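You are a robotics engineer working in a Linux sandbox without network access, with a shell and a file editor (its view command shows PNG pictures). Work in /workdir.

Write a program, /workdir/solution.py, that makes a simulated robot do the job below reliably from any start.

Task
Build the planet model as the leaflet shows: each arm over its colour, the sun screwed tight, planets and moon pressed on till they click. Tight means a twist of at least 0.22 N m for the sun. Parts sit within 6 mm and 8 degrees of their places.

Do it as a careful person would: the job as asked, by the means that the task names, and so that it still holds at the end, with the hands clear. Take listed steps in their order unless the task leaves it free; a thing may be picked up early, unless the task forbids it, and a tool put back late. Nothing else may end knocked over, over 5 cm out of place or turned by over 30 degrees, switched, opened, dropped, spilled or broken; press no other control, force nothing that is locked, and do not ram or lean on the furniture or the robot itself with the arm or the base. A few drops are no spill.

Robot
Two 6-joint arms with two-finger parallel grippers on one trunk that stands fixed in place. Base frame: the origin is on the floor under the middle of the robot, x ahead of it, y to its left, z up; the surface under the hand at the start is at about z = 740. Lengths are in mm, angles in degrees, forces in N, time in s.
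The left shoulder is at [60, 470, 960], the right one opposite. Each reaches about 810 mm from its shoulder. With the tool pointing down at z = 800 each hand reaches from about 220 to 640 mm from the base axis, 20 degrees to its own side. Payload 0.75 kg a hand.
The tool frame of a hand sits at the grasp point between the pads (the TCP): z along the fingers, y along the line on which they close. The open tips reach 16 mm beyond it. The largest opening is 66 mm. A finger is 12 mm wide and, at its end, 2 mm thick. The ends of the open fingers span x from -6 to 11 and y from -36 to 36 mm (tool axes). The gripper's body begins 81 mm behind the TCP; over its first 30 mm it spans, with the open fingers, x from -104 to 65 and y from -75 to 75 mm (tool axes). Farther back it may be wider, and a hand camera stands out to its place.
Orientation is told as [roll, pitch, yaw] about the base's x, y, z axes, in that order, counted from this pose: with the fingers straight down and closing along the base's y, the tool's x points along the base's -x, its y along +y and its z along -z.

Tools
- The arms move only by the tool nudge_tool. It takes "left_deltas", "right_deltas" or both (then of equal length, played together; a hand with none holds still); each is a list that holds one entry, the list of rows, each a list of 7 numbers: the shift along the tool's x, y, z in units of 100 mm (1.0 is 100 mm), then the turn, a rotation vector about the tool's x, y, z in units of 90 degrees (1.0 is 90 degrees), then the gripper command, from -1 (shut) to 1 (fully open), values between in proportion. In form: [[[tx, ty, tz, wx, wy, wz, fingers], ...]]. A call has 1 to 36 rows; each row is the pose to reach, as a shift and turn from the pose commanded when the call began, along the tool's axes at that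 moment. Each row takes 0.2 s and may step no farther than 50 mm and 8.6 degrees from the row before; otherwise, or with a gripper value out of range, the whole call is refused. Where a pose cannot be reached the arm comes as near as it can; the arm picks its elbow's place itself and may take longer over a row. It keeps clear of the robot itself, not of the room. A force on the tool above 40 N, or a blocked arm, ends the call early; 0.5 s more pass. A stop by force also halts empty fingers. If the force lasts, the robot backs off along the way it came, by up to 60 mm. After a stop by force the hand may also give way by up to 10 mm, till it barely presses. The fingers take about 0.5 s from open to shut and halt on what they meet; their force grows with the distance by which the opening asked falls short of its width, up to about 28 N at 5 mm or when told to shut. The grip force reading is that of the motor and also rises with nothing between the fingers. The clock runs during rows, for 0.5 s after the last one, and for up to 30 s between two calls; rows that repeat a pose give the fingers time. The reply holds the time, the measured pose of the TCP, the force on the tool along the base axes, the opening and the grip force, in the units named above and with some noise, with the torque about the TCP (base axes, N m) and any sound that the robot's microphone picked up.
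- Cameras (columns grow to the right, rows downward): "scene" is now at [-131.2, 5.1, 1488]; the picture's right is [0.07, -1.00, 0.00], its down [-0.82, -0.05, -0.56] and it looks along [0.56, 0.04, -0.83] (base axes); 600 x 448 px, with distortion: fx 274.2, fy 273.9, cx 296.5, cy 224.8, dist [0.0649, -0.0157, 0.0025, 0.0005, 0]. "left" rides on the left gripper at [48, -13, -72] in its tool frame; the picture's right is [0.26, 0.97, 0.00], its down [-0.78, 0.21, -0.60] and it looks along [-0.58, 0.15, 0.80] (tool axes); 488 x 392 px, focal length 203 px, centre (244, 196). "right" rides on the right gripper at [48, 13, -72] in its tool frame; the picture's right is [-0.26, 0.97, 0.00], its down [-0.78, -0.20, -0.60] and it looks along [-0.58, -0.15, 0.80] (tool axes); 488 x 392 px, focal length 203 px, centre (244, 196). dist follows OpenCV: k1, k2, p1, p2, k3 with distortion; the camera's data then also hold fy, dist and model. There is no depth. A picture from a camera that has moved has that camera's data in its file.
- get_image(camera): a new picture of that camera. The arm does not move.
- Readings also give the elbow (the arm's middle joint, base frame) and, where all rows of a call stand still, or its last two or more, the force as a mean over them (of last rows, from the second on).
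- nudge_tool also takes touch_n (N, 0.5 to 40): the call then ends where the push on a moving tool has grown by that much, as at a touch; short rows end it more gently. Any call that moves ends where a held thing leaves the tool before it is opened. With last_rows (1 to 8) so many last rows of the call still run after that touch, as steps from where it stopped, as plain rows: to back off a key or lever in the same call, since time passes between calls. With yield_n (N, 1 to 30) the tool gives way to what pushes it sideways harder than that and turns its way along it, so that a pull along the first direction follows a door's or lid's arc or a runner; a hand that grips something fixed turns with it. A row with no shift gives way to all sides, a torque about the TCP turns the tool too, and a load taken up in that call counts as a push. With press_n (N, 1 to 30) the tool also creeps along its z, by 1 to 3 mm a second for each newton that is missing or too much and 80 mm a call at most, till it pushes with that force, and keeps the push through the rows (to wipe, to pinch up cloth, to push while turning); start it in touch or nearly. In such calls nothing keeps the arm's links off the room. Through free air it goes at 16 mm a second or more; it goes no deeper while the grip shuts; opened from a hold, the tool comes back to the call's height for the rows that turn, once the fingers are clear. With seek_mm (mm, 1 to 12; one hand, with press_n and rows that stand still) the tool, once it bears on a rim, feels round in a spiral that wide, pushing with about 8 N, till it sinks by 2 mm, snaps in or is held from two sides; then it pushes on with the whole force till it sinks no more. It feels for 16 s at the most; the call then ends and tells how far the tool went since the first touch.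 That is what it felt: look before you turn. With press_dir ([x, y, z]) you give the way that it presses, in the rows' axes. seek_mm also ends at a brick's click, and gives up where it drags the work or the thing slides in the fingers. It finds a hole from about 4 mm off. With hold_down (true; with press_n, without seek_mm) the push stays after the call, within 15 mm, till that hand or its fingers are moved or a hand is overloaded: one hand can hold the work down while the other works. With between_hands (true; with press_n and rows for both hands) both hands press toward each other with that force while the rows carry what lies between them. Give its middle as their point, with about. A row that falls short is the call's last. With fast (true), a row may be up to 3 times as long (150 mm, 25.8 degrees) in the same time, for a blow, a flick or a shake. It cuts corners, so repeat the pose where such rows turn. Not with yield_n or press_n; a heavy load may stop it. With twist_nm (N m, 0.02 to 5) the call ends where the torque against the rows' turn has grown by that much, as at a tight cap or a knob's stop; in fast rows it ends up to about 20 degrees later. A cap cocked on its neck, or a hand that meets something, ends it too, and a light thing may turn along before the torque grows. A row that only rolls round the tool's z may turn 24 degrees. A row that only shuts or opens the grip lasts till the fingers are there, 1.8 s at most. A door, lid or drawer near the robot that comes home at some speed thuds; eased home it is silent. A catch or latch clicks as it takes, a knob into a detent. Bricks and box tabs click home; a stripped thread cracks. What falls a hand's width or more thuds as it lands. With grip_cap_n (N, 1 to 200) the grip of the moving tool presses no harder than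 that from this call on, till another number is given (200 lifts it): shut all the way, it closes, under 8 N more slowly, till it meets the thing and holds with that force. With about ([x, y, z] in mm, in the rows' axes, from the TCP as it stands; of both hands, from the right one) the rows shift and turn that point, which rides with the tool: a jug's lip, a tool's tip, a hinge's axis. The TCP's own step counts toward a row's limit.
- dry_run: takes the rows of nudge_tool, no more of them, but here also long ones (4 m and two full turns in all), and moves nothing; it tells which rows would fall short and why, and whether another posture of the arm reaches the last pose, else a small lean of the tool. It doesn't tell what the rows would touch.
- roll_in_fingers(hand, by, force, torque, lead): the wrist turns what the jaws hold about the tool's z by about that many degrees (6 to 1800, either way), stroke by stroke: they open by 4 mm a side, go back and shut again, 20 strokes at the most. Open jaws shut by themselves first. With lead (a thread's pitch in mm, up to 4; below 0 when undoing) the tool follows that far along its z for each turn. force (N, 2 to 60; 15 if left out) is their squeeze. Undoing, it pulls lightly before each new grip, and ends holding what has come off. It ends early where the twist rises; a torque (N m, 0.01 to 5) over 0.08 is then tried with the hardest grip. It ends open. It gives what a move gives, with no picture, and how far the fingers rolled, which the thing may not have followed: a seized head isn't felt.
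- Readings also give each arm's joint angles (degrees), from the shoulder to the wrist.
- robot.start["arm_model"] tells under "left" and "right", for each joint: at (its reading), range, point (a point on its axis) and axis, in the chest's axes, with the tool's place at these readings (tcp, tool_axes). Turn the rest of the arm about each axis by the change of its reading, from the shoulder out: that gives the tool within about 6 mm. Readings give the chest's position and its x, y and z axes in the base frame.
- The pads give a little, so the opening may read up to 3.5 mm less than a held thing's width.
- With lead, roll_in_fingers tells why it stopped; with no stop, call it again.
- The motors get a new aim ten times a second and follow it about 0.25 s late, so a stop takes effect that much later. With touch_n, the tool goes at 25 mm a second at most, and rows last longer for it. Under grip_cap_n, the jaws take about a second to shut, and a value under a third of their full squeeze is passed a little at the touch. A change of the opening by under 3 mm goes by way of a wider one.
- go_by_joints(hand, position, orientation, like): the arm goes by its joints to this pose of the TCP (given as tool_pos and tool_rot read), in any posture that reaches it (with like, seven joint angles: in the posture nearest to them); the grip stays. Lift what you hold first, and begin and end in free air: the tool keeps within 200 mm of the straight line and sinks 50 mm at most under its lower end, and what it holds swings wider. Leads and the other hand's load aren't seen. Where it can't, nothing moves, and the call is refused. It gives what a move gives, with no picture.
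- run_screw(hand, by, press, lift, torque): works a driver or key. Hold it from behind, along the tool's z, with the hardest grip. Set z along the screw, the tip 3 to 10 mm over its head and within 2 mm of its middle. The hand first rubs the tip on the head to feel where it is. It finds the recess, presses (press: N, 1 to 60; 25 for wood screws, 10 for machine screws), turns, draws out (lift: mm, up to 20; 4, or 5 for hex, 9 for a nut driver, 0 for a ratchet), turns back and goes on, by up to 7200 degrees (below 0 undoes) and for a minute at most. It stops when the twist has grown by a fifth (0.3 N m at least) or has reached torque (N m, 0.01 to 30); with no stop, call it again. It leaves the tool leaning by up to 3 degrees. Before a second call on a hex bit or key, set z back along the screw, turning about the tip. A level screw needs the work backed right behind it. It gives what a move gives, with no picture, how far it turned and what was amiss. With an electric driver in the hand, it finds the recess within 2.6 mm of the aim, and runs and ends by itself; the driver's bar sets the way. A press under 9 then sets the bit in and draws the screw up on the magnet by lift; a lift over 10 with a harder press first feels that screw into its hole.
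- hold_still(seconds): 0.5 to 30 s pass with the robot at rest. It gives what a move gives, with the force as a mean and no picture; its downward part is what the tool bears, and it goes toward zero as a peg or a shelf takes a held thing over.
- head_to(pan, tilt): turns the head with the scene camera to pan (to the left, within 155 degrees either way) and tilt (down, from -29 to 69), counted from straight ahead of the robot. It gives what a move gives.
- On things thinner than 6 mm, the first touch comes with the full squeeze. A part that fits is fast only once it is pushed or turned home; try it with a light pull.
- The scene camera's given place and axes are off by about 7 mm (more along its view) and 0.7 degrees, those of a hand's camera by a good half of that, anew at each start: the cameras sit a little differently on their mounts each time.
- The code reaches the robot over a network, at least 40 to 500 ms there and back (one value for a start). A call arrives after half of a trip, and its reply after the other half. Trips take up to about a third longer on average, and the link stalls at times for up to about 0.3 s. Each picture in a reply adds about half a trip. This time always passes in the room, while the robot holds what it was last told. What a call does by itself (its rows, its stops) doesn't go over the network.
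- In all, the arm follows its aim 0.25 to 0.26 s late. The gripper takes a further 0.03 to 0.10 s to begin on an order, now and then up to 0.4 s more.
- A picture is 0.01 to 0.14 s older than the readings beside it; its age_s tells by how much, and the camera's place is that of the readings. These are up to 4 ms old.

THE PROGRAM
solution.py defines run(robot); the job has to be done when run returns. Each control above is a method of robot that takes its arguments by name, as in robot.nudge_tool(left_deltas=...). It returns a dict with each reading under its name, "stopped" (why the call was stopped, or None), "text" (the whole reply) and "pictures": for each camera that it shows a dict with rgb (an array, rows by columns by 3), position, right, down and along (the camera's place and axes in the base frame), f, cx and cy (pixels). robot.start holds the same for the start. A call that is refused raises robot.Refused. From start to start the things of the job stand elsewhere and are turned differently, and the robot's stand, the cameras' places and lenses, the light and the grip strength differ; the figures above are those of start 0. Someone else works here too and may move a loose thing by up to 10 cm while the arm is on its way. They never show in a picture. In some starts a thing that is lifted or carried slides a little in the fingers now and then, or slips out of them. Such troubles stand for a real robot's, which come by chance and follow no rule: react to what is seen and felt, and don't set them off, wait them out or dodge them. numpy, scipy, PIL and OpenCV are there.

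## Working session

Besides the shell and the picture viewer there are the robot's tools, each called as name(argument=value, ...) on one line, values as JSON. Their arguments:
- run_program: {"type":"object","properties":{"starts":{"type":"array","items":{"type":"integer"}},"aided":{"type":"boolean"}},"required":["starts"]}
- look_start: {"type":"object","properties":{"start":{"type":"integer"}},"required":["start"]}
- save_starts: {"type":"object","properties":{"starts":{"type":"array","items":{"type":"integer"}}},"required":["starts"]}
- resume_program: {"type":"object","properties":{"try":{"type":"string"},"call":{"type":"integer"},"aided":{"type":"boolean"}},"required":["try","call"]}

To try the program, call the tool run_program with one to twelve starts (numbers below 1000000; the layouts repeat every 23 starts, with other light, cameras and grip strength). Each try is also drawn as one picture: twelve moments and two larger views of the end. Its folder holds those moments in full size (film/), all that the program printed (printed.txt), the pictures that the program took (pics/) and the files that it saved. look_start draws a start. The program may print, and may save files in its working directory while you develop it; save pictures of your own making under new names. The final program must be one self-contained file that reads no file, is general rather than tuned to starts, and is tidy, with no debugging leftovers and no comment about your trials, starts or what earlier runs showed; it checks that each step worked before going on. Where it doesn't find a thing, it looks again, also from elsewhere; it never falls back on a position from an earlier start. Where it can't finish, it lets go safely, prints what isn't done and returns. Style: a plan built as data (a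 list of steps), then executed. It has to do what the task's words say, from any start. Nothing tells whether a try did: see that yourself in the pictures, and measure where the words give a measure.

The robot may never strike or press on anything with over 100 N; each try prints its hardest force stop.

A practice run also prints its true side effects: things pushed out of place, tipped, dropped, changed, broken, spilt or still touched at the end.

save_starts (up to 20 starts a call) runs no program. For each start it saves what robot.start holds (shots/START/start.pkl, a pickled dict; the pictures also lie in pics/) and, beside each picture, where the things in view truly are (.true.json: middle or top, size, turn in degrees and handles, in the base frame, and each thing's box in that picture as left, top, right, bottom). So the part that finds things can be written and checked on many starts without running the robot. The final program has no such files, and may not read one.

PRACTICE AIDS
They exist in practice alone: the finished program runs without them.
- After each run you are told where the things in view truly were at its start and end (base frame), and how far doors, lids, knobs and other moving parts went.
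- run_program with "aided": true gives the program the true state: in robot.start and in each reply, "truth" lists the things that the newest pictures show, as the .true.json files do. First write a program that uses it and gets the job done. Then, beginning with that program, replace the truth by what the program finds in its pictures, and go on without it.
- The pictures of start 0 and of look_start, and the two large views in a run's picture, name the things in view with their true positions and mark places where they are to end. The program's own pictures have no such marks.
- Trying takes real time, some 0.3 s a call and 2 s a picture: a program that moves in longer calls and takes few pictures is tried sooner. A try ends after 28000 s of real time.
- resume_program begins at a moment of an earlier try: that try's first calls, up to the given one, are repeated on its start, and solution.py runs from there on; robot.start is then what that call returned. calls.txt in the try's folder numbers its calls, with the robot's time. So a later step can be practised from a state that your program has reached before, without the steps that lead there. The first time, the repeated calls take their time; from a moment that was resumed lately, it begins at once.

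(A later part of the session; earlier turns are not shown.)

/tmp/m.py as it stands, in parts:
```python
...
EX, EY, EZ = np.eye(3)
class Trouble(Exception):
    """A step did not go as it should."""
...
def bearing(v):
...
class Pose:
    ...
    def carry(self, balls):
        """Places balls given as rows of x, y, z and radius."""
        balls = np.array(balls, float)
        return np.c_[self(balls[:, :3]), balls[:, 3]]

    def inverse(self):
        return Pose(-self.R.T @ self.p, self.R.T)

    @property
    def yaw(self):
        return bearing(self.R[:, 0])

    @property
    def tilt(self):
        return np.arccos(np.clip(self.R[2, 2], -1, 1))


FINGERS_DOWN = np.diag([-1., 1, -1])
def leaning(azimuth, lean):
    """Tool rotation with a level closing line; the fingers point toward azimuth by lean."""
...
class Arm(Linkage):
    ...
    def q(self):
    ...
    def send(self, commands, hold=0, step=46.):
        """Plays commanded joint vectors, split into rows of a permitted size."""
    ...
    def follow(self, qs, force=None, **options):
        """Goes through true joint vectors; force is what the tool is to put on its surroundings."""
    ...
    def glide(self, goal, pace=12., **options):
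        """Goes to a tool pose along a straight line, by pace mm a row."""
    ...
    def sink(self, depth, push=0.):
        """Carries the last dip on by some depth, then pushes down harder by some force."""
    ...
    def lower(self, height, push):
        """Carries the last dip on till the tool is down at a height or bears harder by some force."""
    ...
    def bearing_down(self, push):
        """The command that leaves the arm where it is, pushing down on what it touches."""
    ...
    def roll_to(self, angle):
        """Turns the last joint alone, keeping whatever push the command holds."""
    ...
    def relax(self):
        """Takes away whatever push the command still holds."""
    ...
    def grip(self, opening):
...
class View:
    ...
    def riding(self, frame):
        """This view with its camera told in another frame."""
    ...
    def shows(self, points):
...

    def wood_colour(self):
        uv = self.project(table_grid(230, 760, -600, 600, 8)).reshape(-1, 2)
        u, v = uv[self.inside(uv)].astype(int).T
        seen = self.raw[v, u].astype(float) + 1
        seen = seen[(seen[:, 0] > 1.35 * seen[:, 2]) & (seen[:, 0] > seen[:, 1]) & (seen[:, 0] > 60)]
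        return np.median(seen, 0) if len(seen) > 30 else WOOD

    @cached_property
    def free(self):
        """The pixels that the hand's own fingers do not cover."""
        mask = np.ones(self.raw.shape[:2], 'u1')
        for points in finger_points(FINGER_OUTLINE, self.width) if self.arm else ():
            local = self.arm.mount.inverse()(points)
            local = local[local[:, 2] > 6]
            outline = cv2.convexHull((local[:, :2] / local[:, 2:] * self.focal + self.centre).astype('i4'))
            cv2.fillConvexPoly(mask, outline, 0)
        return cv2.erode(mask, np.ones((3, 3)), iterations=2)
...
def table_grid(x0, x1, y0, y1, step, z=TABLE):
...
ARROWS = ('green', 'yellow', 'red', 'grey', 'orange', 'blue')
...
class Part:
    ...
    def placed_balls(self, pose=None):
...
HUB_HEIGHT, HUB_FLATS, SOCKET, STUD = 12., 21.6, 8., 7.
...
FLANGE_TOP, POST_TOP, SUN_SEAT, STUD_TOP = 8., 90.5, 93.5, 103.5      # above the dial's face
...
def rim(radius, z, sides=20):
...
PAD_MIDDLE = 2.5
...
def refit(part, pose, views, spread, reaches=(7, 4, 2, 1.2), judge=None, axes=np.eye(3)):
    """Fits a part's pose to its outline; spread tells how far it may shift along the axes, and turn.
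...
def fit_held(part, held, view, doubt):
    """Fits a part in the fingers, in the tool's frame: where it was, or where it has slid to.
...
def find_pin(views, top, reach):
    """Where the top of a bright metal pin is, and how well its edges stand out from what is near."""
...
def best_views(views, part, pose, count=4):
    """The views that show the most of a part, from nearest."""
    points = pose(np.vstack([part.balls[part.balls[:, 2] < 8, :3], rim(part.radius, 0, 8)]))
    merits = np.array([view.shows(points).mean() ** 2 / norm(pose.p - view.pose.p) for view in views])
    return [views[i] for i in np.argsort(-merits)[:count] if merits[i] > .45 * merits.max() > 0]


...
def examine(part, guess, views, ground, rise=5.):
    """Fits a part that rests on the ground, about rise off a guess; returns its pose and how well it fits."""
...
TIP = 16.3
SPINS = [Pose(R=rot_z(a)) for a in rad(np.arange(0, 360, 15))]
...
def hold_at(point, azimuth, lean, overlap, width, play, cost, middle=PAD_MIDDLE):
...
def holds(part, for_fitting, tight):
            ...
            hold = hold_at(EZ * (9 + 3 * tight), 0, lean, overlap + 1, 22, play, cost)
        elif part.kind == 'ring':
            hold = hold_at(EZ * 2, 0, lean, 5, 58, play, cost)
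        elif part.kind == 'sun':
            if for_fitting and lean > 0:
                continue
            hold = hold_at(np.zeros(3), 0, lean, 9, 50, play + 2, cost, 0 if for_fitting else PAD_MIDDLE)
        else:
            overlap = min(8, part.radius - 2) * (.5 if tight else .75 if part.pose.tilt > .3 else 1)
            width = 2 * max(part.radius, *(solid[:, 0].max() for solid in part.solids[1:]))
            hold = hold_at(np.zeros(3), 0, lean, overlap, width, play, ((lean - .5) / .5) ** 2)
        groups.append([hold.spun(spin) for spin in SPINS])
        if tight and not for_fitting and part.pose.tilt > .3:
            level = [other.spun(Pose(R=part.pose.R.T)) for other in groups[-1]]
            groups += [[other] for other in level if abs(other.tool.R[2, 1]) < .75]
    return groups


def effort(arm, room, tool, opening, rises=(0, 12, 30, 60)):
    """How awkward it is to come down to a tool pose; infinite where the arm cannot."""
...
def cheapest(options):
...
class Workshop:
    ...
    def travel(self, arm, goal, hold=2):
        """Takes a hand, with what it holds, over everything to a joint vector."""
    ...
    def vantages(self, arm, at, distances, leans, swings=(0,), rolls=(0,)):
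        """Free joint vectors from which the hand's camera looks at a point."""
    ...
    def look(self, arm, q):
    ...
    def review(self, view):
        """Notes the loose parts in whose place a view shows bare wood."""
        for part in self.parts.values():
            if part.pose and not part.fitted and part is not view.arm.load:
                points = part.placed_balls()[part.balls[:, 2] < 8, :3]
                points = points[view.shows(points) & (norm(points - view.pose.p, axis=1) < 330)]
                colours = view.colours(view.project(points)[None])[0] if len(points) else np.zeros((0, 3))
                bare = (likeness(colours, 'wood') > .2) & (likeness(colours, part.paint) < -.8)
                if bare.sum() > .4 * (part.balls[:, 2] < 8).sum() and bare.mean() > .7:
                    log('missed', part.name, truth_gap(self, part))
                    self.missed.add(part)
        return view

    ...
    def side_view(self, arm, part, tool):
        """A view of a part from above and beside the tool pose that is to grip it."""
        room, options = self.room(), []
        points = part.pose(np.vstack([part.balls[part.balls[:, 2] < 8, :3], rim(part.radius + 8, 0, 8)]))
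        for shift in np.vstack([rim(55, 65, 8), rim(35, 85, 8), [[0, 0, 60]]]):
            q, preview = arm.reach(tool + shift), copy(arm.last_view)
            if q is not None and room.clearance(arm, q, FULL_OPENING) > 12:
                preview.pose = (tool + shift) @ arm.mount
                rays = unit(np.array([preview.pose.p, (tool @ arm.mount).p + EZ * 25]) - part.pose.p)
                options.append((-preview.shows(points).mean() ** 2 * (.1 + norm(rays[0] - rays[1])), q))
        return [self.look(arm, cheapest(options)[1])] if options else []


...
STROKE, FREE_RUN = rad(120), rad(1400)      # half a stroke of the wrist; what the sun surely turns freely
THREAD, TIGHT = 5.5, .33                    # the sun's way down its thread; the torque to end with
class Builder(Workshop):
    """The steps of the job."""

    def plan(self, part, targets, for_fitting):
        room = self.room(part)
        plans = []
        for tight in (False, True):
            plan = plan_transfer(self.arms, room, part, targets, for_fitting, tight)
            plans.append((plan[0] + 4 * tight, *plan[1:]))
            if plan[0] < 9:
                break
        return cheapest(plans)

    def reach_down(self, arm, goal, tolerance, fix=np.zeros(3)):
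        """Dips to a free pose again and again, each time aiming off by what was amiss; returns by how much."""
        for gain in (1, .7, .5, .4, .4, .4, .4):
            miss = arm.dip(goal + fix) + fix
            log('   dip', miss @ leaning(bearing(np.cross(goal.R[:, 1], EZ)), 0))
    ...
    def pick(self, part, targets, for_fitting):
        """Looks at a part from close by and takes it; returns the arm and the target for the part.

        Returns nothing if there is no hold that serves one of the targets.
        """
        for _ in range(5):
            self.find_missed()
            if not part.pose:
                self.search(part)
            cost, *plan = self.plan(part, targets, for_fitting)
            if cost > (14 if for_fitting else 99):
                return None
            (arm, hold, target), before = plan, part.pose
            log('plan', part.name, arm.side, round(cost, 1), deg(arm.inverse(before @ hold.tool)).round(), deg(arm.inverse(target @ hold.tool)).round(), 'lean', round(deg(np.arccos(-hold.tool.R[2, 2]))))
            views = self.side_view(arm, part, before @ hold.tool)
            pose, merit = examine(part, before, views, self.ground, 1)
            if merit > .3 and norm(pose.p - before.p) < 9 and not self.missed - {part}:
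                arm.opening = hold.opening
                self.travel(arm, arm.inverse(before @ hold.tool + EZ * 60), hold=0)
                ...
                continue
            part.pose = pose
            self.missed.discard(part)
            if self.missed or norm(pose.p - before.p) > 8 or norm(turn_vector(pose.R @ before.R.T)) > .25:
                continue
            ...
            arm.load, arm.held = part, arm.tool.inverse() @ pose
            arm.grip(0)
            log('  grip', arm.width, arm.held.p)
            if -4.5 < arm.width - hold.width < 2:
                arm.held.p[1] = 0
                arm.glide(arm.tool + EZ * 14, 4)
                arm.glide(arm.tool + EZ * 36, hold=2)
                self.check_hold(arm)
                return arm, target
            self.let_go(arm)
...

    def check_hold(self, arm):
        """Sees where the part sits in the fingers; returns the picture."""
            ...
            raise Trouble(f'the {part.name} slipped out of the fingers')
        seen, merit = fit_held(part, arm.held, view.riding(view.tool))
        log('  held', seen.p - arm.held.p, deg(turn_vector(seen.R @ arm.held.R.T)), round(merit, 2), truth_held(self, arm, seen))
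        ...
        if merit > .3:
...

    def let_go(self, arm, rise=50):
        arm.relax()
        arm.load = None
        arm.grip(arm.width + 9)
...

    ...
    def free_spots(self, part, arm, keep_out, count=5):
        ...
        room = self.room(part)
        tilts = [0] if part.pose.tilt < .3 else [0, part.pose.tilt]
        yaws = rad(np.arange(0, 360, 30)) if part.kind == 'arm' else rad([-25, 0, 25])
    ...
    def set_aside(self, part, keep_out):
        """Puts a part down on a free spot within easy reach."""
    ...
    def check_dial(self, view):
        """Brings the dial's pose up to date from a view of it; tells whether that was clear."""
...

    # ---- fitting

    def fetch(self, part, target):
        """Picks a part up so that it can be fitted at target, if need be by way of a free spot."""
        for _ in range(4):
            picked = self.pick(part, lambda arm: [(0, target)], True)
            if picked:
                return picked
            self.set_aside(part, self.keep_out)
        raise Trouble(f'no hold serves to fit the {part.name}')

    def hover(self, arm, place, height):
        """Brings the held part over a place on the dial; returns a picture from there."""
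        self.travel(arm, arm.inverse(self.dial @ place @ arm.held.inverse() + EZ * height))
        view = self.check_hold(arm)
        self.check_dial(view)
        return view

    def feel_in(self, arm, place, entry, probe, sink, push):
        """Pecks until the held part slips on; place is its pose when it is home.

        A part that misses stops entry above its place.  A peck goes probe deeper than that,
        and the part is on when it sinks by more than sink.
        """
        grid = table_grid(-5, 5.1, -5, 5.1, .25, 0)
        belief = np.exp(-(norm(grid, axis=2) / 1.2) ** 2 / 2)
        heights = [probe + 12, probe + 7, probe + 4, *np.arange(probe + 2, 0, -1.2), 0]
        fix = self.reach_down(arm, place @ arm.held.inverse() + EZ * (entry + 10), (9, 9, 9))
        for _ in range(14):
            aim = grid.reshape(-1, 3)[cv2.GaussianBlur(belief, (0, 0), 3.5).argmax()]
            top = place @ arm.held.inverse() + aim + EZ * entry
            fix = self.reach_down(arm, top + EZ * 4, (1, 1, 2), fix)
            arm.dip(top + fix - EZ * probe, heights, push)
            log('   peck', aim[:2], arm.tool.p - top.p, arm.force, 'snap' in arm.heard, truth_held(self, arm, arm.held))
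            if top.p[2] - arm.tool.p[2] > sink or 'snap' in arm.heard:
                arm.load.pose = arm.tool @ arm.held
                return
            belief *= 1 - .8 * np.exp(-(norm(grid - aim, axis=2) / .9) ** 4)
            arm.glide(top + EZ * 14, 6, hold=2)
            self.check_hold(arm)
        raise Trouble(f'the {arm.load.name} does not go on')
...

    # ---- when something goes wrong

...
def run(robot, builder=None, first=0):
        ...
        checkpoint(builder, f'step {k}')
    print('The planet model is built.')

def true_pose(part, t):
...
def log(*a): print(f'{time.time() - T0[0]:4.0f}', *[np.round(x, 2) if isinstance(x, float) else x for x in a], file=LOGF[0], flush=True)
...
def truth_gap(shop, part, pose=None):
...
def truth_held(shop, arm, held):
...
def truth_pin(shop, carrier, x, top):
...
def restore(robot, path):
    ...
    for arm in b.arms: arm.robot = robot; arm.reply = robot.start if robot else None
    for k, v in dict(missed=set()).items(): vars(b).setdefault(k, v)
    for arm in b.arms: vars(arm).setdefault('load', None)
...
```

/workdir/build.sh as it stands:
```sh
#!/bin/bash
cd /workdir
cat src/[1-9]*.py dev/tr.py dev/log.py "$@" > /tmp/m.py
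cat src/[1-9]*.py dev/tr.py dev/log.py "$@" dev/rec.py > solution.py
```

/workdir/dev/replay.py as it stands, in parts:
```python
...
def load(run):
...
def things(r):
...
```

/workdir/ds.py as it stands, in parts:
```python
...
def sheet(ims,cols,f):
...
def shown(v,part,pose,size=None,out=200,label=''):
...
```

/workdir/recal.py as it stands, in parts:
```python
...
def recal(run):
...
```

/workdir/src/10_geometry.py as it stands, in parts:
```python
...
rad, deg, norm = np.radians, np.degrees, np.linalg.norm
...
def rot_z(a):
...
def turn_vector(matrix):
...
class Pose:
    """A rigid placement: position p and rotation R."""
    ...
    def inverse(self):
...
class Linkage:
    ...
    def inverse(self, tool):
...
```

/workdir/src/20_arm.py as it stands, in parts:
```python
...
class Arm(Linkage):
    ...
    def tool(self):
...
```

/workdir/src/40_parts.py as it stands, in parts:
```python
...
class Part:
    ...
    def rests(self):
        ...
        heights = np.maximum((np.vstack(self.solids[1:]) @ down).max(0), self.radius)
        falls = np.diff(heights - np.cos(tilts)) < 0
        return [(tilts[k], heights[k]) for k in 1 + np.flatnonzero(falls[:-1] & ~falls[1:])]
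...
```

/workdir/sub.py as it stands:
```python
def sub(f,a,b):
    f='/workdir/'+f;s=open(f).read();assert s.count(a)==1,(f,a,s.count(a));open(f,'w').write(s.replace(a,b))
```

```bash
cd /workdir && python3 - <<'E'
from sub import sub
sub('src/40_parts.py','heights - np.cos(tilts)','heights - 3 * np.cos(tilts)')
E
./build.sh; cat > t34.py <<'E'
from recal import *
import sys
rng=np.random.default_rng(0)
for run in sys.argv[1:]:
    b,V,L,ck=recal(run);arms={a.side:a for a in b.arms};was={'left':1,'right':1};held={}
    td=V[[i for i in V if i<=ck[2]][-1]].T['star dial'];G=b.dial@Pose([*td['centre'][:2],760.5],rot_z(rad(td['yaw']))).inverse();G=Pose(b.dial.p-[*td['centre'][:2],760.5])
    count=0
    for i,(n,kw,r) in enumerate(L):
        if isinstance(r,str) or i==0: continue
        if n=='nudge_tool':
            s='left' if 'left_deltas' in kw else 'right';a=arms[s];f=kw[s+'_deltas'][0][-1][6]
            if f==-1 and was[s]>-1:
                vs=[V[k] for k in V if k<i][-2:];T=vs[-1].T
                part=min((p for p in b.parts.values() if p.name in T),key=lambda p:norm((G@true_pose(p,T[p.name])).p-a.tool.p))
                tp=G@true_pose(part,T[part.name])
                if norm(tp.p-a.tool.p)<35 and tp.p[2]<800:
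                    pose,merit=examine(part,tp+rng.normal(0,.7,3),vs,b.ground,1.5)
                    h=a.tool.inverse()@pose;y=h.p[1];h.p[1]=0;held[s]=[part,h,8 if pose.tilt>.3 else .6];count=0
                    print(f'{i} {s[0]} {part.name:14} pick err',(pose.p-tp.p).round(1),'tilt',round(deg(pose.tilt)),T[part.name]['tilt'],round(merit,2),'y',round(y,1),'z',round(pose.p[2]-part.foot-740,1))
            if f>-1: held.pop(s,0)
            was[s]=f;a.reply=r
        elif i in V and V[i].arm.side in held and count<4:
            v=V[i];part,h,doubt=held[v.arm.side];count+=1
            seen,merit=fit_held(part,h,v,doubt);held[v.arm.side]=[part,seen,.6];t=v.fresh.get(part.name)
            w=v.tool@seen
            print('       held',(seen.p-h.p).round(1),deg(turn_vector(seen.R@h.R.T)).round(1),'y',seen.p[1].round(1),round(merit,2),*(['err',(w.p-(G@true_pose(part,t)).p).round(1),'tilt',round(deg(w.tilt)),t['tilt']] if t else []),'z',w.p[2].round())
E
python3 t34.py 029_start56 > v/a.txt & python3 t34.py 029_start64 > v/b.txt; wait; cat v/a.txt; echo; cat v/b.txt | tail -42
```

```text
82 r orange arm     pick err [-0.2 -0.9  0.3] tilt 0 0 0.94 y 1.1 z 0.6
       held [0.2 0.1 0.1] [-0.   0.8  0. ] y 0.1 0.75 err [-0.1 -1.1 -0.4] tilt 1 1 z 784.0
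       held [-0.2 -0.  -0.1] [-0.1 -0.5  0.3] y 0.1 0.76 err [-0.6 -0.8  0.7] tilt 0 0 z 787.0
149 l yellow arm     pick err [ 2.3 -1.9 -0.4] tilt 0 0 0.85 y -0.1 z 5.9
       held [0.1 0.1 0.1] [-0.  -0.3  0.1] y 0.1 0.77 err [ 2.6 -2.  -1.3] tilt 1 0 z 797.0
       held [0.  0.  0.1] [-0.1 -0.1  0.3] y 0.1 0.73 err [ 1.3 -0.1 -0.2] tilt 1 0 z 892.0
174 r orange arm     pick err [-0.8 -1.7 -0.5] tilt 0 0 0.89 y -1.1 z -0.2
       held [-0.1 -0.1 -0.1] [ 0.1  0.3 -0.3] y -0.1 0.85 err [-1.8 -1.3 -0.3] tilt 1 1 z 787.0
       held [ 0.4 -0.2  0.1] [ 0.1  0.8 -0. ] y -0.3 0.87 err [ 0.1 -0.5  0.5] tilt 1 0 z 890.0
198 l red arm        pick err [ 1.9 -1.8 -0.3] tilt 0 0 0.92 y -0.1 z 6.0
       held [-0.1  0.1 -0. ] [ 0.  -0.4  0.3] y 0.1 0.61 err [ 2.6 -2.1 -1.1] tilt 0 0 z 796.0
       held [ 0.1 -0.2  0.1] [-0.1 -0.3  0. ] y -0.1 0.74 err [ 0.8 -0.  -0.4] tilt 1 0 z 894.0
221 l blue arm       pick err [ 2.4 -2.7 -1. ] tilt 0 0 0.91 y -0.6 z -0.7
       held [-0.1  0.1 -0. ] [0.2 0.7 0.3] y 0.1 0.8 err [ 2.6 -4.1  2. ] tilt 2 2 z 781.0
       held [0.4 0.1 0.3] [0.  2.9 0. ] y 0.1 0.82 err [ 0.  -1.2  6.2] tilt 3 3 z 790.0
241 l blue arm       pick err [ 2.1 -0.1  0.8] tilt 0 0 0.87 y -0.4 z 1.1
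       held [ 0.  -0.3  0.1] [ 0.1 -1.1 -0.5] y -0.3 0.8 err [ 1.3 -0.7  0.8] tilt 1 1 z 794.0
       held [-0.1  0.  -0. ] [-0.1 -0.8  0.5] y -0.3 0.72 err [-0.1 -1.5  1.4] tilt 2 1 z 893.0
263 l green arm      pick err [ 1.9 -2.1 -0.4] tilt 0 0 0.88 y -1.1 z 5.9
       held [-0.5 -0.1 -0.3] [-0.  -0.5 -0.1] y -0.1 0.69 err [ 1.5 -1.8 -0.7] tilt 1 0 z 798.0
       held [0.1 0.  0.1] [-0.1 -0.1 -0.1] y -0.1 0.66 err [ 1.  -0.6 -0.2] tilt 1 1 z 892.0
286 l grey arm       pick err [ 3.7 -0.7  0. ] tilt 0 0 0.78 y -0.5 z 0.3
       held [0.1 0.2 0. ] [-0.1  0.7 -0. ] y 0.2 0.72 err [ 2.9 -1.2 -0.1] tilt 1 1 z 788.0
       held [ 0.1 -0.1  0.2] [-0.1  0.1  0.2] y 0.1 0.7 err [ 1.2 -1.3  0.7] tilt 0 1 z 892.0
309 l brass collar   pick err [ 2.7 -2.9 -1.1] tilt 0 0 0.82 y -1.3 z 5.2
       held [ 0.2 -0.   0.2] [-0.  -0.5 -0. ] y -0.0 0.64 err [ 3.1 -2.7 -0.2] tilt 1 2 z 791.0
       held [-0.   0.1  0. ] [-0.  -0.2  0. ] y 0.1 0.51 err [ 0.1 -0.2  0.1] tilt 1 0 z 890.0
487 r green planet   pick err [-3.   0.1 -0.5] tilt 0 0 0.88 y -0.6 z -0.2
       held [-0.5 -0.2  1. ] [-0.   0.3  0. ] y -0.2 0.71 err [-2.8 -0.7 -1.2] tilt 1 1 z 806.0
       held [-0.  0.  0.] [ 0.1  0.  -0. ] y -0.2 0.69 err [ 1.1  0.5 -1.2] tilt 1 0 z 951.0
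       held [ 0.1 -0.   0.1] [ 0.  -0.2 -0. ] y -0.2 0.68 err [ 1.2  0.2 -1.3] tilt 0 0 z 926.0
516 r grey planet    pick err [-1.9 -1.8 -0.1] tilt 0 0 0.78 y 0.1 z -0.3
       held [-0.1  0.  -0. ] [ 0.  -0.8 -0. ] y 0.0 0.61 err [-1.3 -2.1 -1.6] tilt 1 1 z 800.0
       held [0.1 0.  0.1] [ 0.1 -0.6 -0. ] y 0.1 0.62 err [ 0.2 -0.  -0.4] tilt 1 1 z 949.0
       held [-0. -0.  0.] [ 0.  -0.3 -0. ] y 0.0 0.61 err [ 0.4 -0.8 -0.7] tilt 2 1 z 931.0
543 r white moon     pick err [-1.1  2.1 -0.1] tilt 82 82 0.86 y 1.3 z -7.8
       held [ 0.6 -0.2  0.2] [-0.5  5.9 -2.3] y -0.2 0.65 err [-1.7  2.3 -4.2] tilt 88 84 z 791.0
       held [ 0.2 -0.1  0.1] [-0.  -0.4  0. ] y -0.3 0.58 err [ 3.5 -2.4 -1. ] tilt 17 14 z 948.0
       held [-0. -0. -0.] [-0.  -0.4  0. ] y -0.3 0.63 err [ 3.4 -1.7 -0.4] tilt 16 13 z 921.0
575 r blue planet    pick err [-1.2 -3.  -1. ] tilt 0 0 0.8 y 0.5 z -1.2
       held [ 0.4 -0.2  0.2] [-0.2 -0.2  0.1] y -0.2 0.62 err [-0.8 -2.5 -2.2] tilt 1 1 z 803.0
       held [0.1 0.1 0.1] [-0.  -0.1  0. ] y -0.1 0.73 err [ 0.2  0.6 -0.2] tilt 1 0 z 951.0
       held [ 0.  -0.1  0. ] [ 0.  -0.2 -0. ] y -0.3 0.6 err [ 0.1  0.2 -0.9] tilt 1 1 z 921.0
       held [-0.  -0.1  0. ] [-0.1 -0.3  0. ] y -0.3 0.58 err [ 0.3  0.5 -0.8] tilt 1 0 z 913.0
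623 r blue planet    pick err [-1.6 -1.2  0. ] tilt 0 0 0.86 y 0.6 z -0.2
       held [-0.3  0.  -0.1] [ 0.  -0.2  0. ] y 0.0 0.66 err [-0.8 -1.3 -1. ] tilt 0 1 z 804.0
       held [-0.   0.1  0. ] [ 0.1 -0.3 -0. ] y 0.1 0.55 err [-0.5  0.2 -0.7] tilt 1 1 z 953.0
       held [ 0.2 -0.2  0.1] [ 0.  -0.9 -0. ] y -0.1 0.5 err [-0.2 -0.1 -0.4] tilt 2 0 z 925.0
653 r yellow planet  pick err [-4.9 -0.8 -1.5] tilt 0 0 0.73 y 1.9 z -1.2
       held [-0.3  0.2 -0. ] [ 0.   0.8 -0. ] y 0.2 0.67 err [-4.2 -1.3 -1.4] tilt 2 2 z 807.0
       held [ 0.1 -0.1  0.1] [ 0.   0.7 -0. ] y 0.1 0.79 err [-0.4 -1.3 -0.3] tilt 2 1 z 952.0
       held [-0. -0.  0.] [ 0.   0.4 -0. ] y 0.1 0.8 err [-0.4 -1.9  0. ] tilt 2 1 z 923.0
       held [-0.3  0.  -0. ] [ 0.1  2.5 -0. ] y 0.1 0.8 err [ 0.1 -0.8 -0.6] tilt 5 5 z 913.0
754 r yellow planet  pick err [-1.   2.4  0.4] tilt 121 122 0.85 y 0.7 z -7.4
782 r yellow planet  pick err [-5.3  0.7 -1. ] tilt 56 122 0.58 y -0.2 z -8.8
       held [ 0.  -0.2  0. ] [  0.2 -10.6   0.1] y -0.2 0.49 err [-5.   0.9 -0.6] tilt 67 121 z 805.0
       held [-0.1  0.1 -0.2] [ 0.  -0.3 -0. ] y -0.1 0.51 err [-1.2  0.9  0.1] tilt 157 32 z 951.0
       held [ 0.   0.  -0.1] [-0.  -0.2  0. ] y -0.1 0.5 err [-0.6  1.1 -0.2] tilt 157 32 z 922.0

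       held [ 0.1 -0.1  0. ] [-0.   0.1 -0.1] y 0.2 0.66 err [1.5 0.3 0.3] tilt 1 0 z 892.0
259 l blue arm       pick err [ 1.2 -0.6  0.1] tilt 0 0 0.87 y 0.9 z 0.3
       held [0.4 0.1 0.2] [ 0.   0.5 -0. ] y 0.1 0.64 err [ 0.9 -0.5 -0.9] tilt 0 0 z 791.0
       held [0.2 0.  0. ] [-0.   0.2  0. ] y 0.1 0.7 err [ 0.5  1.  -0.2] tilt 1 1 z 892.0
281 l green arm      pick err [ 1.7 -0.2 -0.2] tilt 0 0 0.88 y -0.3 z -0.1
       held [-0.   0.1 -0. ] [-0.1  0.6  0. ] y 0.1 0.62 err [ 1.7 -0.2 -0.3] tilt 0 1 z 789.0
       held [0.2 0.1 0.1] [-0.1  0.3  0.1] y 0.1 0.62 err [0.7 0.7 1. ] tilt 1 1 z 893.0
305 l grey arm       pick err [ 0.8 -0.   0.1] tilt 0 0 0.86 y 0.3 z 6.3
       held [-0.2  0.1 -0.1] [ 0.  -0.7  0.2] y 0.1 0.62 err [1.4 0.1 0.4] tilt 0 0 z 795.0
       held [ 0.1 -0.2  0.1] [-0.1  0.5 -0.1] y -0.1 0.74 err [0.8 0.7 0.5] tilt 1 1 z 892.0
327 l brass collar   pick err [ 1.1 -0.9 -1.1] tilt 0 0 0.85 y 1.4 z 5.1
       held [-0.2  0.1 -0.1] [ 0.  -0.1  0. ] y 0.1 0.71 err [ 0.9 -0.7 -1.2] tilt 1 2 z 791.0
       held [-0.   0.1  0. ] [0.  0.6 0. ] y 0.2 0.57 err [ 0.3  1.1 -0.1] tilt 1 1 z 891.0
352 r sun            pick err [-1.2  0.4 -0.3] tilt 0 0 0.91 y 1.0 z 5.9
       held [ 0.   0.2 -0.1] [-0. -0.  0.] y 0.2 0.78 err [-1.  -0.2 -0.5] tilt 1 0 z 834.0
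       held [-0.  -0.1 -0.3] [-0. -0. -0.] y 0.2 0.75 err [ 1.1  0.3 -0.2] tilt 0 0 z 939.0
       held [ 0.1  0.  -0.1] [-0. -0.  0.] y 0.2 0.77 err [1.7 0.2 0.1] tilt 0 0 z 919.0
       held [ 0.1  0.  -0.2] [-0. -0.  0.] y 0.2 0.77 err [1.3 0.6 0.3] tilt 0 0 z 920.0
442 r sun            pick err [-1.2  0.3 -0.1] tilt 0 0 0.91 y 1.1 z 0.1
       held [0.6 0.3 5.7] [ 0.   1.1 -0. ] y 0.3 0.81 err [-2.3  0.1  0.9] tilt 2 5 z 820.0
       held [ 0.1  0.  -0. ] [-0. -0.  0.] y 0.4 0.78 err [ 1.2 -1.   0.9] tilt 2 8 z 938.0
       held [ 0.  0. -0.] [ 0. -0.  0.] y 0.4 0.81 err [ 1.2 -0.9  0.4] tilt 2 8 z 921.0
       held [ 0.1 -0.  -0. ] [-0. -0.  0.] y 0.4 0.78 err [ 1.2 -0.1  1.1] tilt 2 8 z 918.0
530 r sun            pick err [-1.2 -0.4 -0.1] tilt 0 0 0.78 y 1.0 z 0.1
       held [-0.4  0.1 -0.6] [-0.  0. -0.] y 0.1 0.79 err [-1.7  0.4 -0.5] tilt 2 1 z 825.0
       held [ 0.1  0.  -0.2] [-0. -0.  0.] y 0.2 0.75 err [1.4 0.2 0. ] tilt 1 1 z 939.0
       held [ 0.1  0.  -0.2] [ 0. -0. -0.] y 0.2 0.75 err [1.6 0.1 0.1] tilt 1 2 z 918.0
       held [ 0.1  0.  -0.2] [-0. -0.  0.] y 0.2 0.8 err [ 1.3 -0.2 -0.1] tilt 1 2 z 918.0
619 r sun            pick err [-1.5  0.2 -0.2] tilt 0 0 0.87 y 1.0 z -0.1
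       held [-0.   0.1 -0.4] [-0.  0.  0.] y 0.1 0.79 err [-1.7 -0.2 -0.8] tilt 2 1 z 824.0
       held [ 0.1  0.  -0.2] [ 0.  0. -0.] y 0.1 0.76 err [1.2 0.3 0.1] tilt 1 2 z 938.0
       held [ 0.2  0.1 -0.2] [ 0.  0. -0.] y 0.2 0.76 err [ 1.   0.6 -0.2] tilt 1 2 z 917.0
       held [ 0.   0.  -0.2] [-0. -0.  0.] y 0.2 0.8 err [ 1.3 -0.3  0.5] tilt 2 2 z 920.0
824 r green planet   pick err [-0.5  0.9 -0.1] tilt 0 0 0.88 y 1.8 z 0.0
       held [-1.5 -0.3 -0. ] [ 0.2  0.5 -0.1] y -0.3 0.72 err [-0.7 -0.8 -0.8] tilt 2 1 z 807.0
       held [0.1 0.1 0.1] [ 0.1 -0.  -0. ] y -0.2 0.68 err [ 0.9  1.2 -1.2] tilt 2 1 z 952.0
       held [-0.  0.  0.] [ 0.  -0.4 -0. ] y -0.2 0.68 err [ 1.2  1.3 -1.4] tilt 3 2 z 923.0
851 r grey planet    pick err [-1.1 -0.3  0.2] tilt 0 0 0.74 y 1.7 z -0.1
       held [-0.6 -0.7 -0.4] [ 0.1 -1.  -0.1] y -0.7 0.62 err [-0.7 -0.4 -0.9] tilt 2 1 z 799.0
       held [0.  0.1 0.1] [ 0.  -0.3 -0. ] y -0.6 0.66 err [-0.2 -0.  -0.9] tilt 6 5 z 944.0
       held [0. 0. 0.] [ 0.1 -0.3 -0. ] y -0.6 0.65 err [ 0.8 -0.  -0.1] tilt 6 4 z 917.0
       held [ 0. -0.  0.] [ 0.1 -0.2 -0. ] y -0.6 0.65 err [-0.2  0.4 -0.9] tilt 5 4 z 906.0
```

```bash
cd /workdir && cat > t35.py <<'E'
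from recal import *
b,V,L,ck=recal('029_start56');a=b.arms[1];part=b.parts['white moon']
I=[k for k in V if 535<k<556];print(I)
for i in range(536,550):
    n,kw,r=L[i];t=things(r).get(part.name)
    if n=='nudge_tool': a.reply=r
    print(i,n,a.tool.p,a.width,a.force,t and (t['centre'],t['yaw'],t['tilt'],t['foot_top_z'],t['size']))
vs=[V[k] for k in V if k<543][-2:]
pose,merit=examine(part,Pose(restore(None,glob.glob('runs/029_start56/ck_534.pkl')[0]).parts[part.name].pose.p),vs,b.ground,1.5);print(pose.p,deg([pose.yaw,pose.tilt]),merit)
a.reply=L[542][2];h=a.tool.inverse()@pose;print(h.p,deg(turn_vector(h.R)));h.p[1]=0
ims=[shown(v,part,pose,40,300) for v in vs]
for k in [k for k in I if k>543][:3]:
    v=V[k];s,m_=fit_held(part,h,v,8);print(k,s.p,deg(turn_vector(s.R@h.R.T)),m_)
    ims+=[shown(v,part,v.tool@h,40,300),shown(v,part,v.tool@s,40,300)]
sheet(ims,4,'v/a.png')
E
python3 t35.py
```

```text
[536, 539, 546, 548, 550]
536 get_image [ 305.31 -518.66 1055.77] 65.7 [3.2 0.5 2.4] ([509.0, -203.0, 746.0], -163.0, 82, [736.0, 756.0], [13.0, 13.0, 21.0])
537 nudge_tool [ 510.82 -192.05  824.79] 27.1 [2.  2.2 1.4] ([509.0, -203.0, 746.0], -163.0, 82, [736.0, 756.0], [13.0, 13.0, 21.0])
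538 nudge_tool [ 510.27 -193.15  787.29] 27.1 [1.2 0.5 2.1] ([509.0, -203.0, 746.0], -163.0, 82, [736.0, 756.0], [13.0, 13.0, 21.0])
539 get_image [ 510.27 -193.15  787.29] 27.1 [1.2 0.5 2.1] ([509.0, -203.0, 746.0], -163.0, 82, [736.0, 756.0], [13.0, 13.0, 21.0])
540 nudge_tool [ 508.3  -193.06  761.78] 27.1 [-7.4 -5.4  1.9] ([509.0, -203.0, 746.0], -163.0, 82, [736.0, 756.0], [13.0, 13.0, 21.0])
541 nudge_tool [ 509.18 -194.89  761.16] 27.1 [-5.5 -3.2  1.5] ([509.0, -203.0, 746.0], -163.0, 82, [736.0, 756.0], [13.0, 13.0, 21.0])
542 nudge_tool [ 507.84 -195.31  763.03] 27.1 [-4.9 -4.4  2.5] ([509.0, -203.0, 746.0], -163.0, 82, [736.0, 756.0], [13.0, 13.0, 21.0])
543 nudge_tool [ 507.88 -194.69  761.9 ] 11.0 [-7.5 -5.4  1.3] ([511.0, -204.0, 749.0], -176.0, 84, [739.0, 759.0], [13.0, 13.0, 21.0])
544 nudge_tool [ 507.81 -195.74  773.1 ] 11.0 [ 2.8  3.  -2.2] ([511.0, -205.0, 760.0], -176.0, 84, [750.0, 770.0], [13.0, 13.0, 21.0])
545 nudge_tool [ 508.1  -193.48  806.95] 11.0 [-0.6 -0.9 -3.5] ([511.0, -202.0, 794.0], -176.0, 84, [784.0, 804.0], [13.0, 13.0, 21.0])
546 get_image [ 508.1  -193.48  806.95] 11.0 [-0.6 -0.9 -3.5] ([511.0, -202.0, 794.0], -176.0, 84, [784.0, 804.0], [13.0, 13.0, 21.0])
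547 nudge_tool [226.21 -82.13 959.85] 11.0 [ 0.7  6.9 -0.6] ([235.0, -88.0, 945.0], 90.0, 14, [933.0, 957.0], [13.0, 13.0, 21.0])
548 get_image [226.21 -82.13 959.85] 11.0 [ 0.7  6.9 -0.6] ([235.0, -88.0, 945.0], 90.0, 14, [933.0, 957.0], [13.0, 13.0, 21.0])
549 nudge_tool [227.09 -82.45 932.37] 11.0 [-0.1  1.6  2.3] ([236.0, -89.0, 917.0], 90.0, 13, [905.0, 929.0], [13.0, 13.0, 21.0])
[ 505.83 -201.14  748.54] [87.36 82.03] 0.8482945994805173
[ 1.28  1.47 15.63] [   2.23 -115.35   -0.08]
546 [ 2.    0.15 16.01] [-0.13  8.9  -2.73] 0.6842105263157895
548 [ 1.96 -0.15 15.93] [-0.5   1.98 -1.63] 0.631578947368421
550 [ 1.96 -0.19 15.93] [-0.21  1.38 -1.6 ] 0.6578947368421053
```

View /workdir/v/a.png

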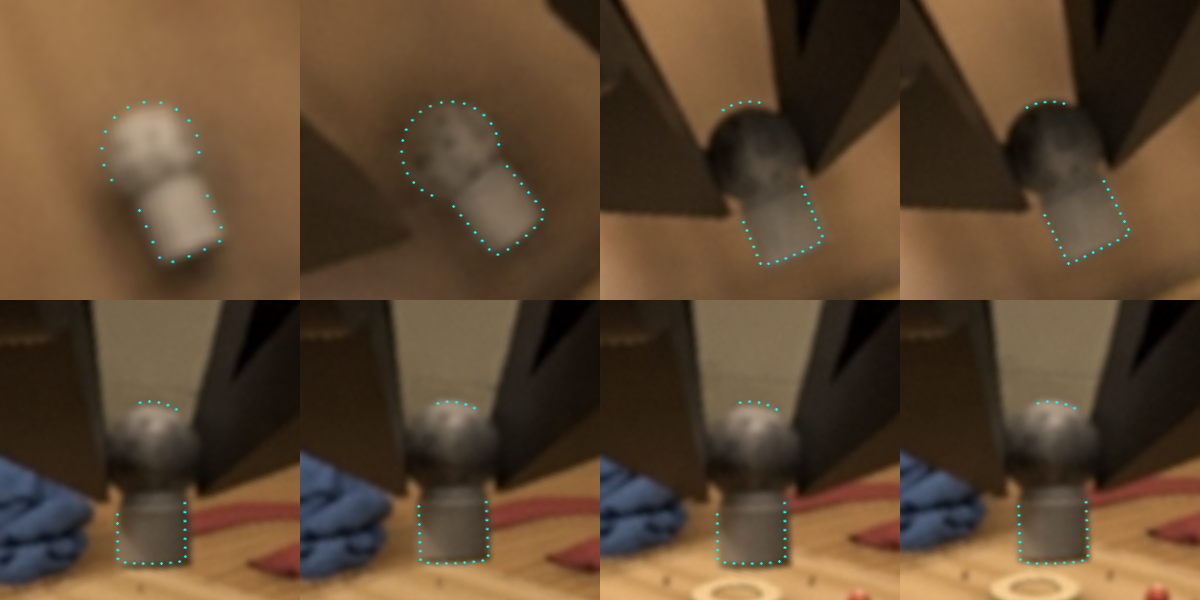

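```bash
cd /workdir && python3 - <<'E'
from sub import sub
f='src/80_build.py'
sub(f,'''            log('  grip', arm.width, arm.held.p)
            if -4.5 < arm.width - hold.width < 2:
                arm.held.p[1] = 0
                arm.glide(arm.tool + EZ * 14, 4)
                arm.glide(arm.tool + EZ * 36, hold=2)
                self.check_hold(arm)
''','''            log('  grip', arm.width, arm.held.p, (arm.tool.inverse() @ pose).p)
            if -4.5 < arm.width - hold.width < 2:
                arm.held = arm.tool.inverse() @ pose
                arm.held.p[1] = 0
                arm.glide(arm.tool + EZ * 14, 4)
                arm.glide(arm.tool + EZ * 36, hold=2)
                self.check_hold(arm, 4 if part.lying else .6)
''')
sub(f,'def check_hold(self, arm):','def check_hold(self, arm, doubt=.6):')
sub(f,'fit_held(part, arm.held, view.riding(view.tool))','fit_held(part, arm.held, view, doubt)')
sub(f,'''    def let_go(self, arm, rise=50):
        arm.relax()
''','''    def let_go(self, arm, rise=50, relax=True):
        if relax:
            arm.relax()
''')
sub(f,'tilts = [0] if part.pose.tilt < .3 else [0, part.pose.tilt]','tilts = [0] + [part.pose.tilt] * part.lying')
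sub('src/60_holds.py','.75 if part.pose.tilt > .3 else 1','.75 if part.lying else 1')
sub('src/60_holds.py','and part.pose.tilt > .3:','and part.lying:')
sub('src/40_parts.py','''    @cached_property
    def rests''','''    @property
    def lying(self):
        return bool(self.pose.tilt > .3)

    @cached_property
    def rests''')
s=open(f).read()
a=s.index('    # ---- fitting');b=s.index('    # ---- when something')
s=s[:a]+'''    # ---- fitting

    def fetch(self, part, target):
        """Picks a part up so that it can be fitted at target, if need be by way of a free spot."""
        for _ in range(6):
            picked = self.pick(part, lambda arm: [(0, target)], True)
            if picked:
                return picked
            self.set_aside(part, self.keep_out)
        raise Trouble(f'no hold serves to fit the {part.name}')

    def hover(self, arm, place, height):
        """Brings the held part over a place on the dial; returns a picture from there."""
        self.travel(arm, arm.inverse(self.dial @ place @ arm.held.inverse() + EZ * height))
        view = self.check_hold(arm)
        self.check_dial(view)
        return view

    def feel_in(self, arm, place, entry, probe, catch):
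        """Pecks until the held part slips on; place is its pose when it is home.

        A part that misses stops entry above its place.  A peck goes probe deeper than that,
        and the part is on when it sinks by more than catch.
        """
        grid = table_grid(-5, 5.1, -5, 5.1, .25, 0)
        belief, arm.snapped = np.exp(-(norm(grid, axis=2) / 1.4) ** 2 / 2), False
        fix = self.reach_down(arm, place @ arm.held.inverse() + EZ * (entry + 10), (9, 9, 9))
        for _ in range(10):
            aim = grid.reshape(-1, 3)[cv2.GaussianBlur(belief, (0, 0), 3.5).argmax()]
            top = place @ arm.held.inverse() + aim + EZ * entry
            fix = self.reach_down(arm, top + EZ * 4, (.7, .7, 1.5), fix)
            arm.lower(top.p[2] - probe, 3.5)
            for least in (-3, 1, catch):
                if not arm.snapped and least < top.p[2] - arm.tool.p[2] < probe - 1:
                    arm.sink(0, 3)
                    log('     push', arm.tool.p - top.p, arm.force, arm.snapped)
            log('   peck', aim[:2], arm.tool.p - top.p, arm.force, arm.snapped, truth_held(self, arm, arm.held))
            if arm.snapped or top.p[2] - arm.tool.p[2] > catch:
                return
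            belief *= 1 - .85 * np.exp(-(norm(grid - aim, axis=2) / 1.2) ** 4)
            arm.glide(top + EZ * 14, 6, hold=2)
            self.check_hold(arm)
        raise Trouble(f'the {arm.load.name} does not go on')

    def inspect(self, arm, part):
        """Makes sure by sight that a part sits in its place; if not, it counts as lost."""
        spread = {'arm': [.5, .5, 4, .3, .3, 2], 'collar': [.5, .5, 4, 0, 0, 0],
                  'ring': [1, 1, 3, 6, 6, 0]}.get(part.kind, [2, 2, 1, 0, 0, 0])
        for swing in (None, -40, 0, 40):
            if swing is None:
                views = [arm.view()]
            else:
                options = self.vantages(arm, part.pose.p, (90, 140, 200), (20, 35, 5, 50), (swing,))
                views = [self.look(arm, q) for q in options[:1]]
            pose, merit = refit(part, part.pose, views, spread)
            log('  after', pose.p - part.pose.p, deg(turn_vector(pose.R @ part.pose.R.T)), round(merit, 2), truth_gap(self, part))
            if merit > .35 and norm(pose.p - part.pose.p) < 5:
                return pose
        part.fitted = False
        self.missed.add(part)
        raise Trouble(f'the {part.name} is not in its place')

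    def thread_on(self, name, level, colour=None):
        """Slides an arm or the collar down the post, to its level in the stack."""
        part, turned = self.parts[name], ARROWS.index(colour) * np.pi / 3 if colour else 0
        if part.fitted:
            self.inspect(self.working, part)
            return
        arm, target = self.fetch(part, self.dial @ Pose(EZ * (FLANGE_TOP + HUB_HEIGHT * level), rot_z(turned)))
        place = self.dial.inverse() @ target
        entry = POST_TOP - place.p[2]
        self.hover(arm, place, entry + 40)
        self.feel_in(arm, self.dial @ place, entry, min(entry, 7), 3.5)
        seat = self.dial @ place @ arm.held.inverse()
        seat = seat + (arm.tool.p - seat.p) * [1, 1, 0]
        for push in (4, 9, 15):
            arm.glide(seat - EZ, 5, force=-EZ * push, hold=1)
            log('  seat', arm.tool.p - seat.p, arm.force, arm.width)
            if arm.tool.p[2] - seat.p[2] < 4:
                part.pose, part.fitted = self.dial @ place, True
                self.let_go(arm, entry + 45)
                self.inspect(arm, part)
                return
            arm.glide(arm.tool + EZ * 5, 3)
        raise Trouble(f'the {name} jams on the post')

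    def upright(self, arm):
        """The tool's rotation over the post at the start of a stroke."""
        return leaning(bearing(self.dial.p - arm.base.p), 0) @ rot_z(-STROKE)

    def start_thread(self, part):
        """Sets the sun on the post's thread and keeps hold of it."""
        arm, _ = self.fetch(part, self.dial + EZ * (SUN_SEAT + part.foot))
        place = self.dial.inverse() @ Pose(self.dial.p + EZ * (SUN_SEAT + part.foot),
                                           rot_z((Pose(R=self.upright(arm)) @ arm.held).yaw))
        self.hover(arm, place, 45)
        self.feel_in(arm, self.dial @ place, STUD_TOP - SUN_SEAT, 6, 2.2)
        part.pose, part.fitted, self.screwed = self.dial @ place, True, 0

    def stroke(self, arm, idles):
        """Turns the gripped sun by one stroke of the wrist; returns the torque beyond the idle one.

        Near the end of the thread it goes in steps, which grow shorter as it binds.
        """
        arm.send([arm.bearing_down(8)])
        start = angle = arm.q[5]
        torque = 0
        while angle < STROKE - rad(2) and torque < TIGHT:
            free = self.screwed < FREE_RUN or not idles
            angle = min(angle + rad(5 if torque > .1 else 360 if free else 18), STROKE)
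            arm.roll_to(angle)
            idles += [arm.twist] * free
            torque = arm.twist - np.median(idles)
            log('     twist', round(deg(angle)), torque)
        self.screwed += angle - start
        return torque

    def screw_on(self, name):
        """Sets the sun on the post's thread and turns it, stroke by stroke, until it is tight."""
        part, idles, fix = self.parts[name], [], np.zeros(3)
        if not part.fitted:
            self.start_thread(part)
        arm = self.working
        for _ in range(16):
            goal = Pose(part.pose.p + EZ * (TIP - 9 + max(THREAD - self.screwed / (2 * np.pi), 0)), self.upright(arm))
            if not arm.load:
                arm.opening = 62
                if norm(arm.tool.p - goal.p) > 20:
                    self.travel(arm, arm.inverse(goal + EZ * 50))
                arm.follow([arm.inverse(goal + EZ * 15)])
                fix = self.reach_down(arm, goal, (1.5, 1.5, 3), fix)
                arm.grip(0)
                arm.load, arm.held = part, arm.tool.inverse() @ part.pose
            if abs(arm.width - 2 * part.radius) > 5:
                break
            torque = self.stroke(arm, idles)
            log('  stroke', round(deg(self.screwed)), arm.twist, arm.tool.p - part.pose.p, arm.width, truth_gap(self, part))
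            if torque >= TIGHT:
                self.let_go(arm, 70)
                self.inspect(arm, part)
                return
            arm.relax()
            arm.load = None
            arm.grip(62)
        self.let_go(arm, 70)
        self.inspect(arm, part)
        raise Trouble('the sun does not get tight')

    def set_on_pin(self, part, carrier, x, height):
        """Sets a planet on its pin, bears down on it and lets go; tells whether it has snapped on."""
        arm, target = self.fetch(part, carrier.pose @ Pose([x, 0, height - STUD + part.foot]))
        place = self.dial.inverse() @ target
        views = [self.hover(arm, place, 60), self.hover(arm, place, 32)]
        top, clear = find_pin(views, carrier.pose([x, 0, height - .4]), 3 + x / 30)
        log('  pin', (top - carrier.pose([x, 0, height - .4])) @ carrier.pose.R, clear, truth_pin(self, carrier, x, top))
        place = self.dial @ place
        if clear > .2:
            place = Pose(top + EZ * (part.foot - STUD), place.R)
        self.feel_in(arm, place, STUD, STUD + 3, 3.8)
        part.pose, part.fitted = place, True
        self.let_go(arm, relax=False)
        part.pose = self.inspect(arm, part)
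        return arm.snapped

    def press_home(self, part, push):
        """Presses with the shut fingertips on a planet that stands on its pin; tells whether it snaps."""
        room, options = self.room(part), []
        for arm, lean, spin in product(self.arms, rad(np.arange(0, 46, 7.5)), SPINS):
            tool = spin @ hold_at(EZ * part.radius, 0, lean, 0, 0, 0, 0, PAD_MIDDLE + 4 * bool(lean)).tool
            options.append((effort(arm, room, tool + part.pose.p, 0) + 4 * lean + (arm is not self.working), arm, tool))
        _, arm, tool = cheapest(options)
        arm.opening, arm.snapped = 0, False
        self.travel(arm, arm.inverse(tool + part.pose.p + EZ * 45))
        touch = tool + self.inspect(arm, part).p
        arm.glide(touch + EZ * 22)
        self.reach_down(arm, touch + EZ * 7, (.8, .8, 2), self.reach_down(arm, touch + EZ * 12, (9, 9, 9)))
        arm.lower(touch.p[2] - 4, 3)
        for _ in range(push // 3):
            if not arm.snapped:
                arm.sink(0, 3)
                log('   press', arm.tool.p - touch.p, arm.force, arm.snapped, truth_gap(self, part))
        arm.glide(arm.tool + EZ * 12, 4)
        arm.glide(arm.tool + EZ * 36, hold=2)
        part.pose = self.inspect(arm, part)
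        return arm.snapped

    def press_on(self, name, colour, pin=0):
        part, carrier = self.parts[name], self.parts[colour + ' arm']
        snapped = not part.fitted and self.set_on_pin(part, carrier, *carrier.pins[pin])
        if not (snapped or any(self.press_home(part, push) for push in (9, 12, 18))):
            self.doubts.append(f'the {name} is pressed onto its pin, but no click was heard')

    def lay_on(self, name, planet):
        """Lowers the ring over its planet, onto the ledge."""
        part, planet = self.parts[name], self.parts[planet]
        if part.fitted:
            self.inspect(self.working, part)
            return
        arm, target = self.fetch(part, Pose(planet.pose.p))
        place = self.dial.inverse() @ target
        views = [self.hover(arm, place, 70), self.hover(arm, place, 40)]
        pose, merit = refit(planet, planet.pose, views, [3, 3, .5, 0, 0, 0])
        log('  planet', pose.p - planet.pose.p, merit, truth_gap(self, planet, pose))
        if merit > .3:
            planet.pose = pose
        place = Pose(planet.pose.p, (self.dial @ place).R)
        seat = place @ arm.held.inverse()
        self.reach_down(arm, seat + EZ * 14, (.7, .7, 2), self.reach_down(arm, seat + EZ * 22, (9, 9, 9)))
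        arm.lower(seat.p[2] + .5, 2.5)
        log('  ring', arm.tool.p - seat.p, arm.force, truth_held(self, arm, arm.held))
        part.pose, part.fitted = place, True
        self.let_go(arm, 70, relax=False)
        self.inspect(arm, part)

'''+s[b:]
open(f,'w').write(s)
sub(f,'''            cost, *plan = self.plan(part, targets, for_fitting)
''','''            if for_fitting and part.lying:
                return None
            cost, *plan = self.plan(part, targets, for_fitting)
''')
sub(f,'''    """The steps of the job."""

''','''    """The steps of the job."""

    def __init__(self, robot):
        super().__init__(robot)
        self.site = None
        self.screwed = 0            # the angle by which the sun has been turned on its thread
        self.doubts = []

''')
sub('src/90_plan.py',"    print('The planet model is built.')","""    print('Not sure: ' + '; '.join(builder.doubts) + '.' if builder.doubts else 'The planet model is built.')""")
sub('dev/log.py',"dict(missed=set())","dict(missed=set(), doubts=[], screwed=0)")
sub('src/70_shop.py','''                points = part.placed_balls()[part.balls[:, 2] < 8, :3]
                points = points[view''','''                spots = part.pose(part.spots)
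                points = spots[view''')
sub('src/70_shop.py','''view.shows(points) & (norm(points - view.pose.p, axis=1) < 330)]''','''view.shows(spots) & (norm(spots - view.pose.p, axis=1) < 330)]''')
sub('src/70_shop.py','''bare.sum() > .4 * (part.balls[:, 2] < 8).sum() and''','''bare.sum() > .4 * len(spots) and''')
sub('src/70_shop.py','''np.vstack([part.balls[part.balls[:, 2] < 8, :3], rim(part.radius + 8, 0, 8)])''','''np.vstack([part.spots, rim(part.radius + 8, 0, 8)])''')
sub('src/55_sight.py','''np.vstack([part.balls[part.balls[:, 2] < 8, :3], rim(part.radius, 0, 8)])''','''np.vstack([part.spots, rim(part.radius, 0, 8)])''')
sub('src/40_parts.py','''    @property
    def lying''','''    @property
    def spots(self):
        """Points at which its paint shows."""
        if self.foot:
            return np.vstack([rim(self.radius * .6, z * self.radius, 4) for z in (-.3, .3)])
        return self.balls[self.balls[:, 2] < 8, :3]

    @property
    def lying''')
E
./build.sh; python3 dev/lint.py /tmp/m.py | grep -v "unused local"; cat dev/t_pl2.py | head -50; ls shots
```

```text
unused globals ['EX', '_', 'field', 'heard', 'restore', 'run', 'truth_now']
unused methods []


def run(robot):
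    b = restore(robot, '/workdir/runs/024_start25/ck_13.pkl')
    arm = b.arms[1]; arm.opening = 16; arm.resume()
    part, carrier = b.parts['green planet'], b.parts['green arm']
    part.pose, part.fitted = carrier.pose @ Pose([66, -1.5, 65 - STUD + part.foot - 1.2]), True
    arm.glide(arm.tool + EZ * 50, hold=2); arm.view(); log('now', truth_now(b, arm, part))
    arm.grip(7)
    R = leaning(bearing(part.pose.p - arm.base.p), 0)
    goal = Pose(part.pose.p + EZ * 9.4 - R @ [PAD_MIDDLE, 0, TIP], R)
    arm.glide(goal + EZ * 20)
    fix = np.zeros(3)
    for _ in range(2):
        fix -= arm.dip(goal + EZ * 10 + fix, EASING) + fix; log('free', arm.tool.p - goal.p, arm.force)
    arm.dip(goal + fix, [19, 14, 11, 9, 7.8, 6.6, 5.4, 4.2, 3, 1.8, .6, 0], 3); arm.view()
    log('peck', arm.tool.p - goal.p, arm.force, arm.width, heard(arm))
    for f in range(4, 27, 2):
        arm.send([arm.bearing_down(f)], hold=3)
        t = heard(arm)
        log(' push', f, arm.tool.p - goal.p, arm.force, arm.reply.get('right_mean force'), arm.width, t, truth_now(b, arm, part))
        if 'click' in t or arm.tool.p[2] < goal.p[2] - 8: break
    arm.relax(); arm.glide(arm.tool + EZ * 50); arm.grip(66); arm.view()
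    log('after', truth_now(b, arm, part))
0
1
10
11
12
13
14
15
16
17
18
19
2
20
21
22
3
4
5
6
7
8
9
```

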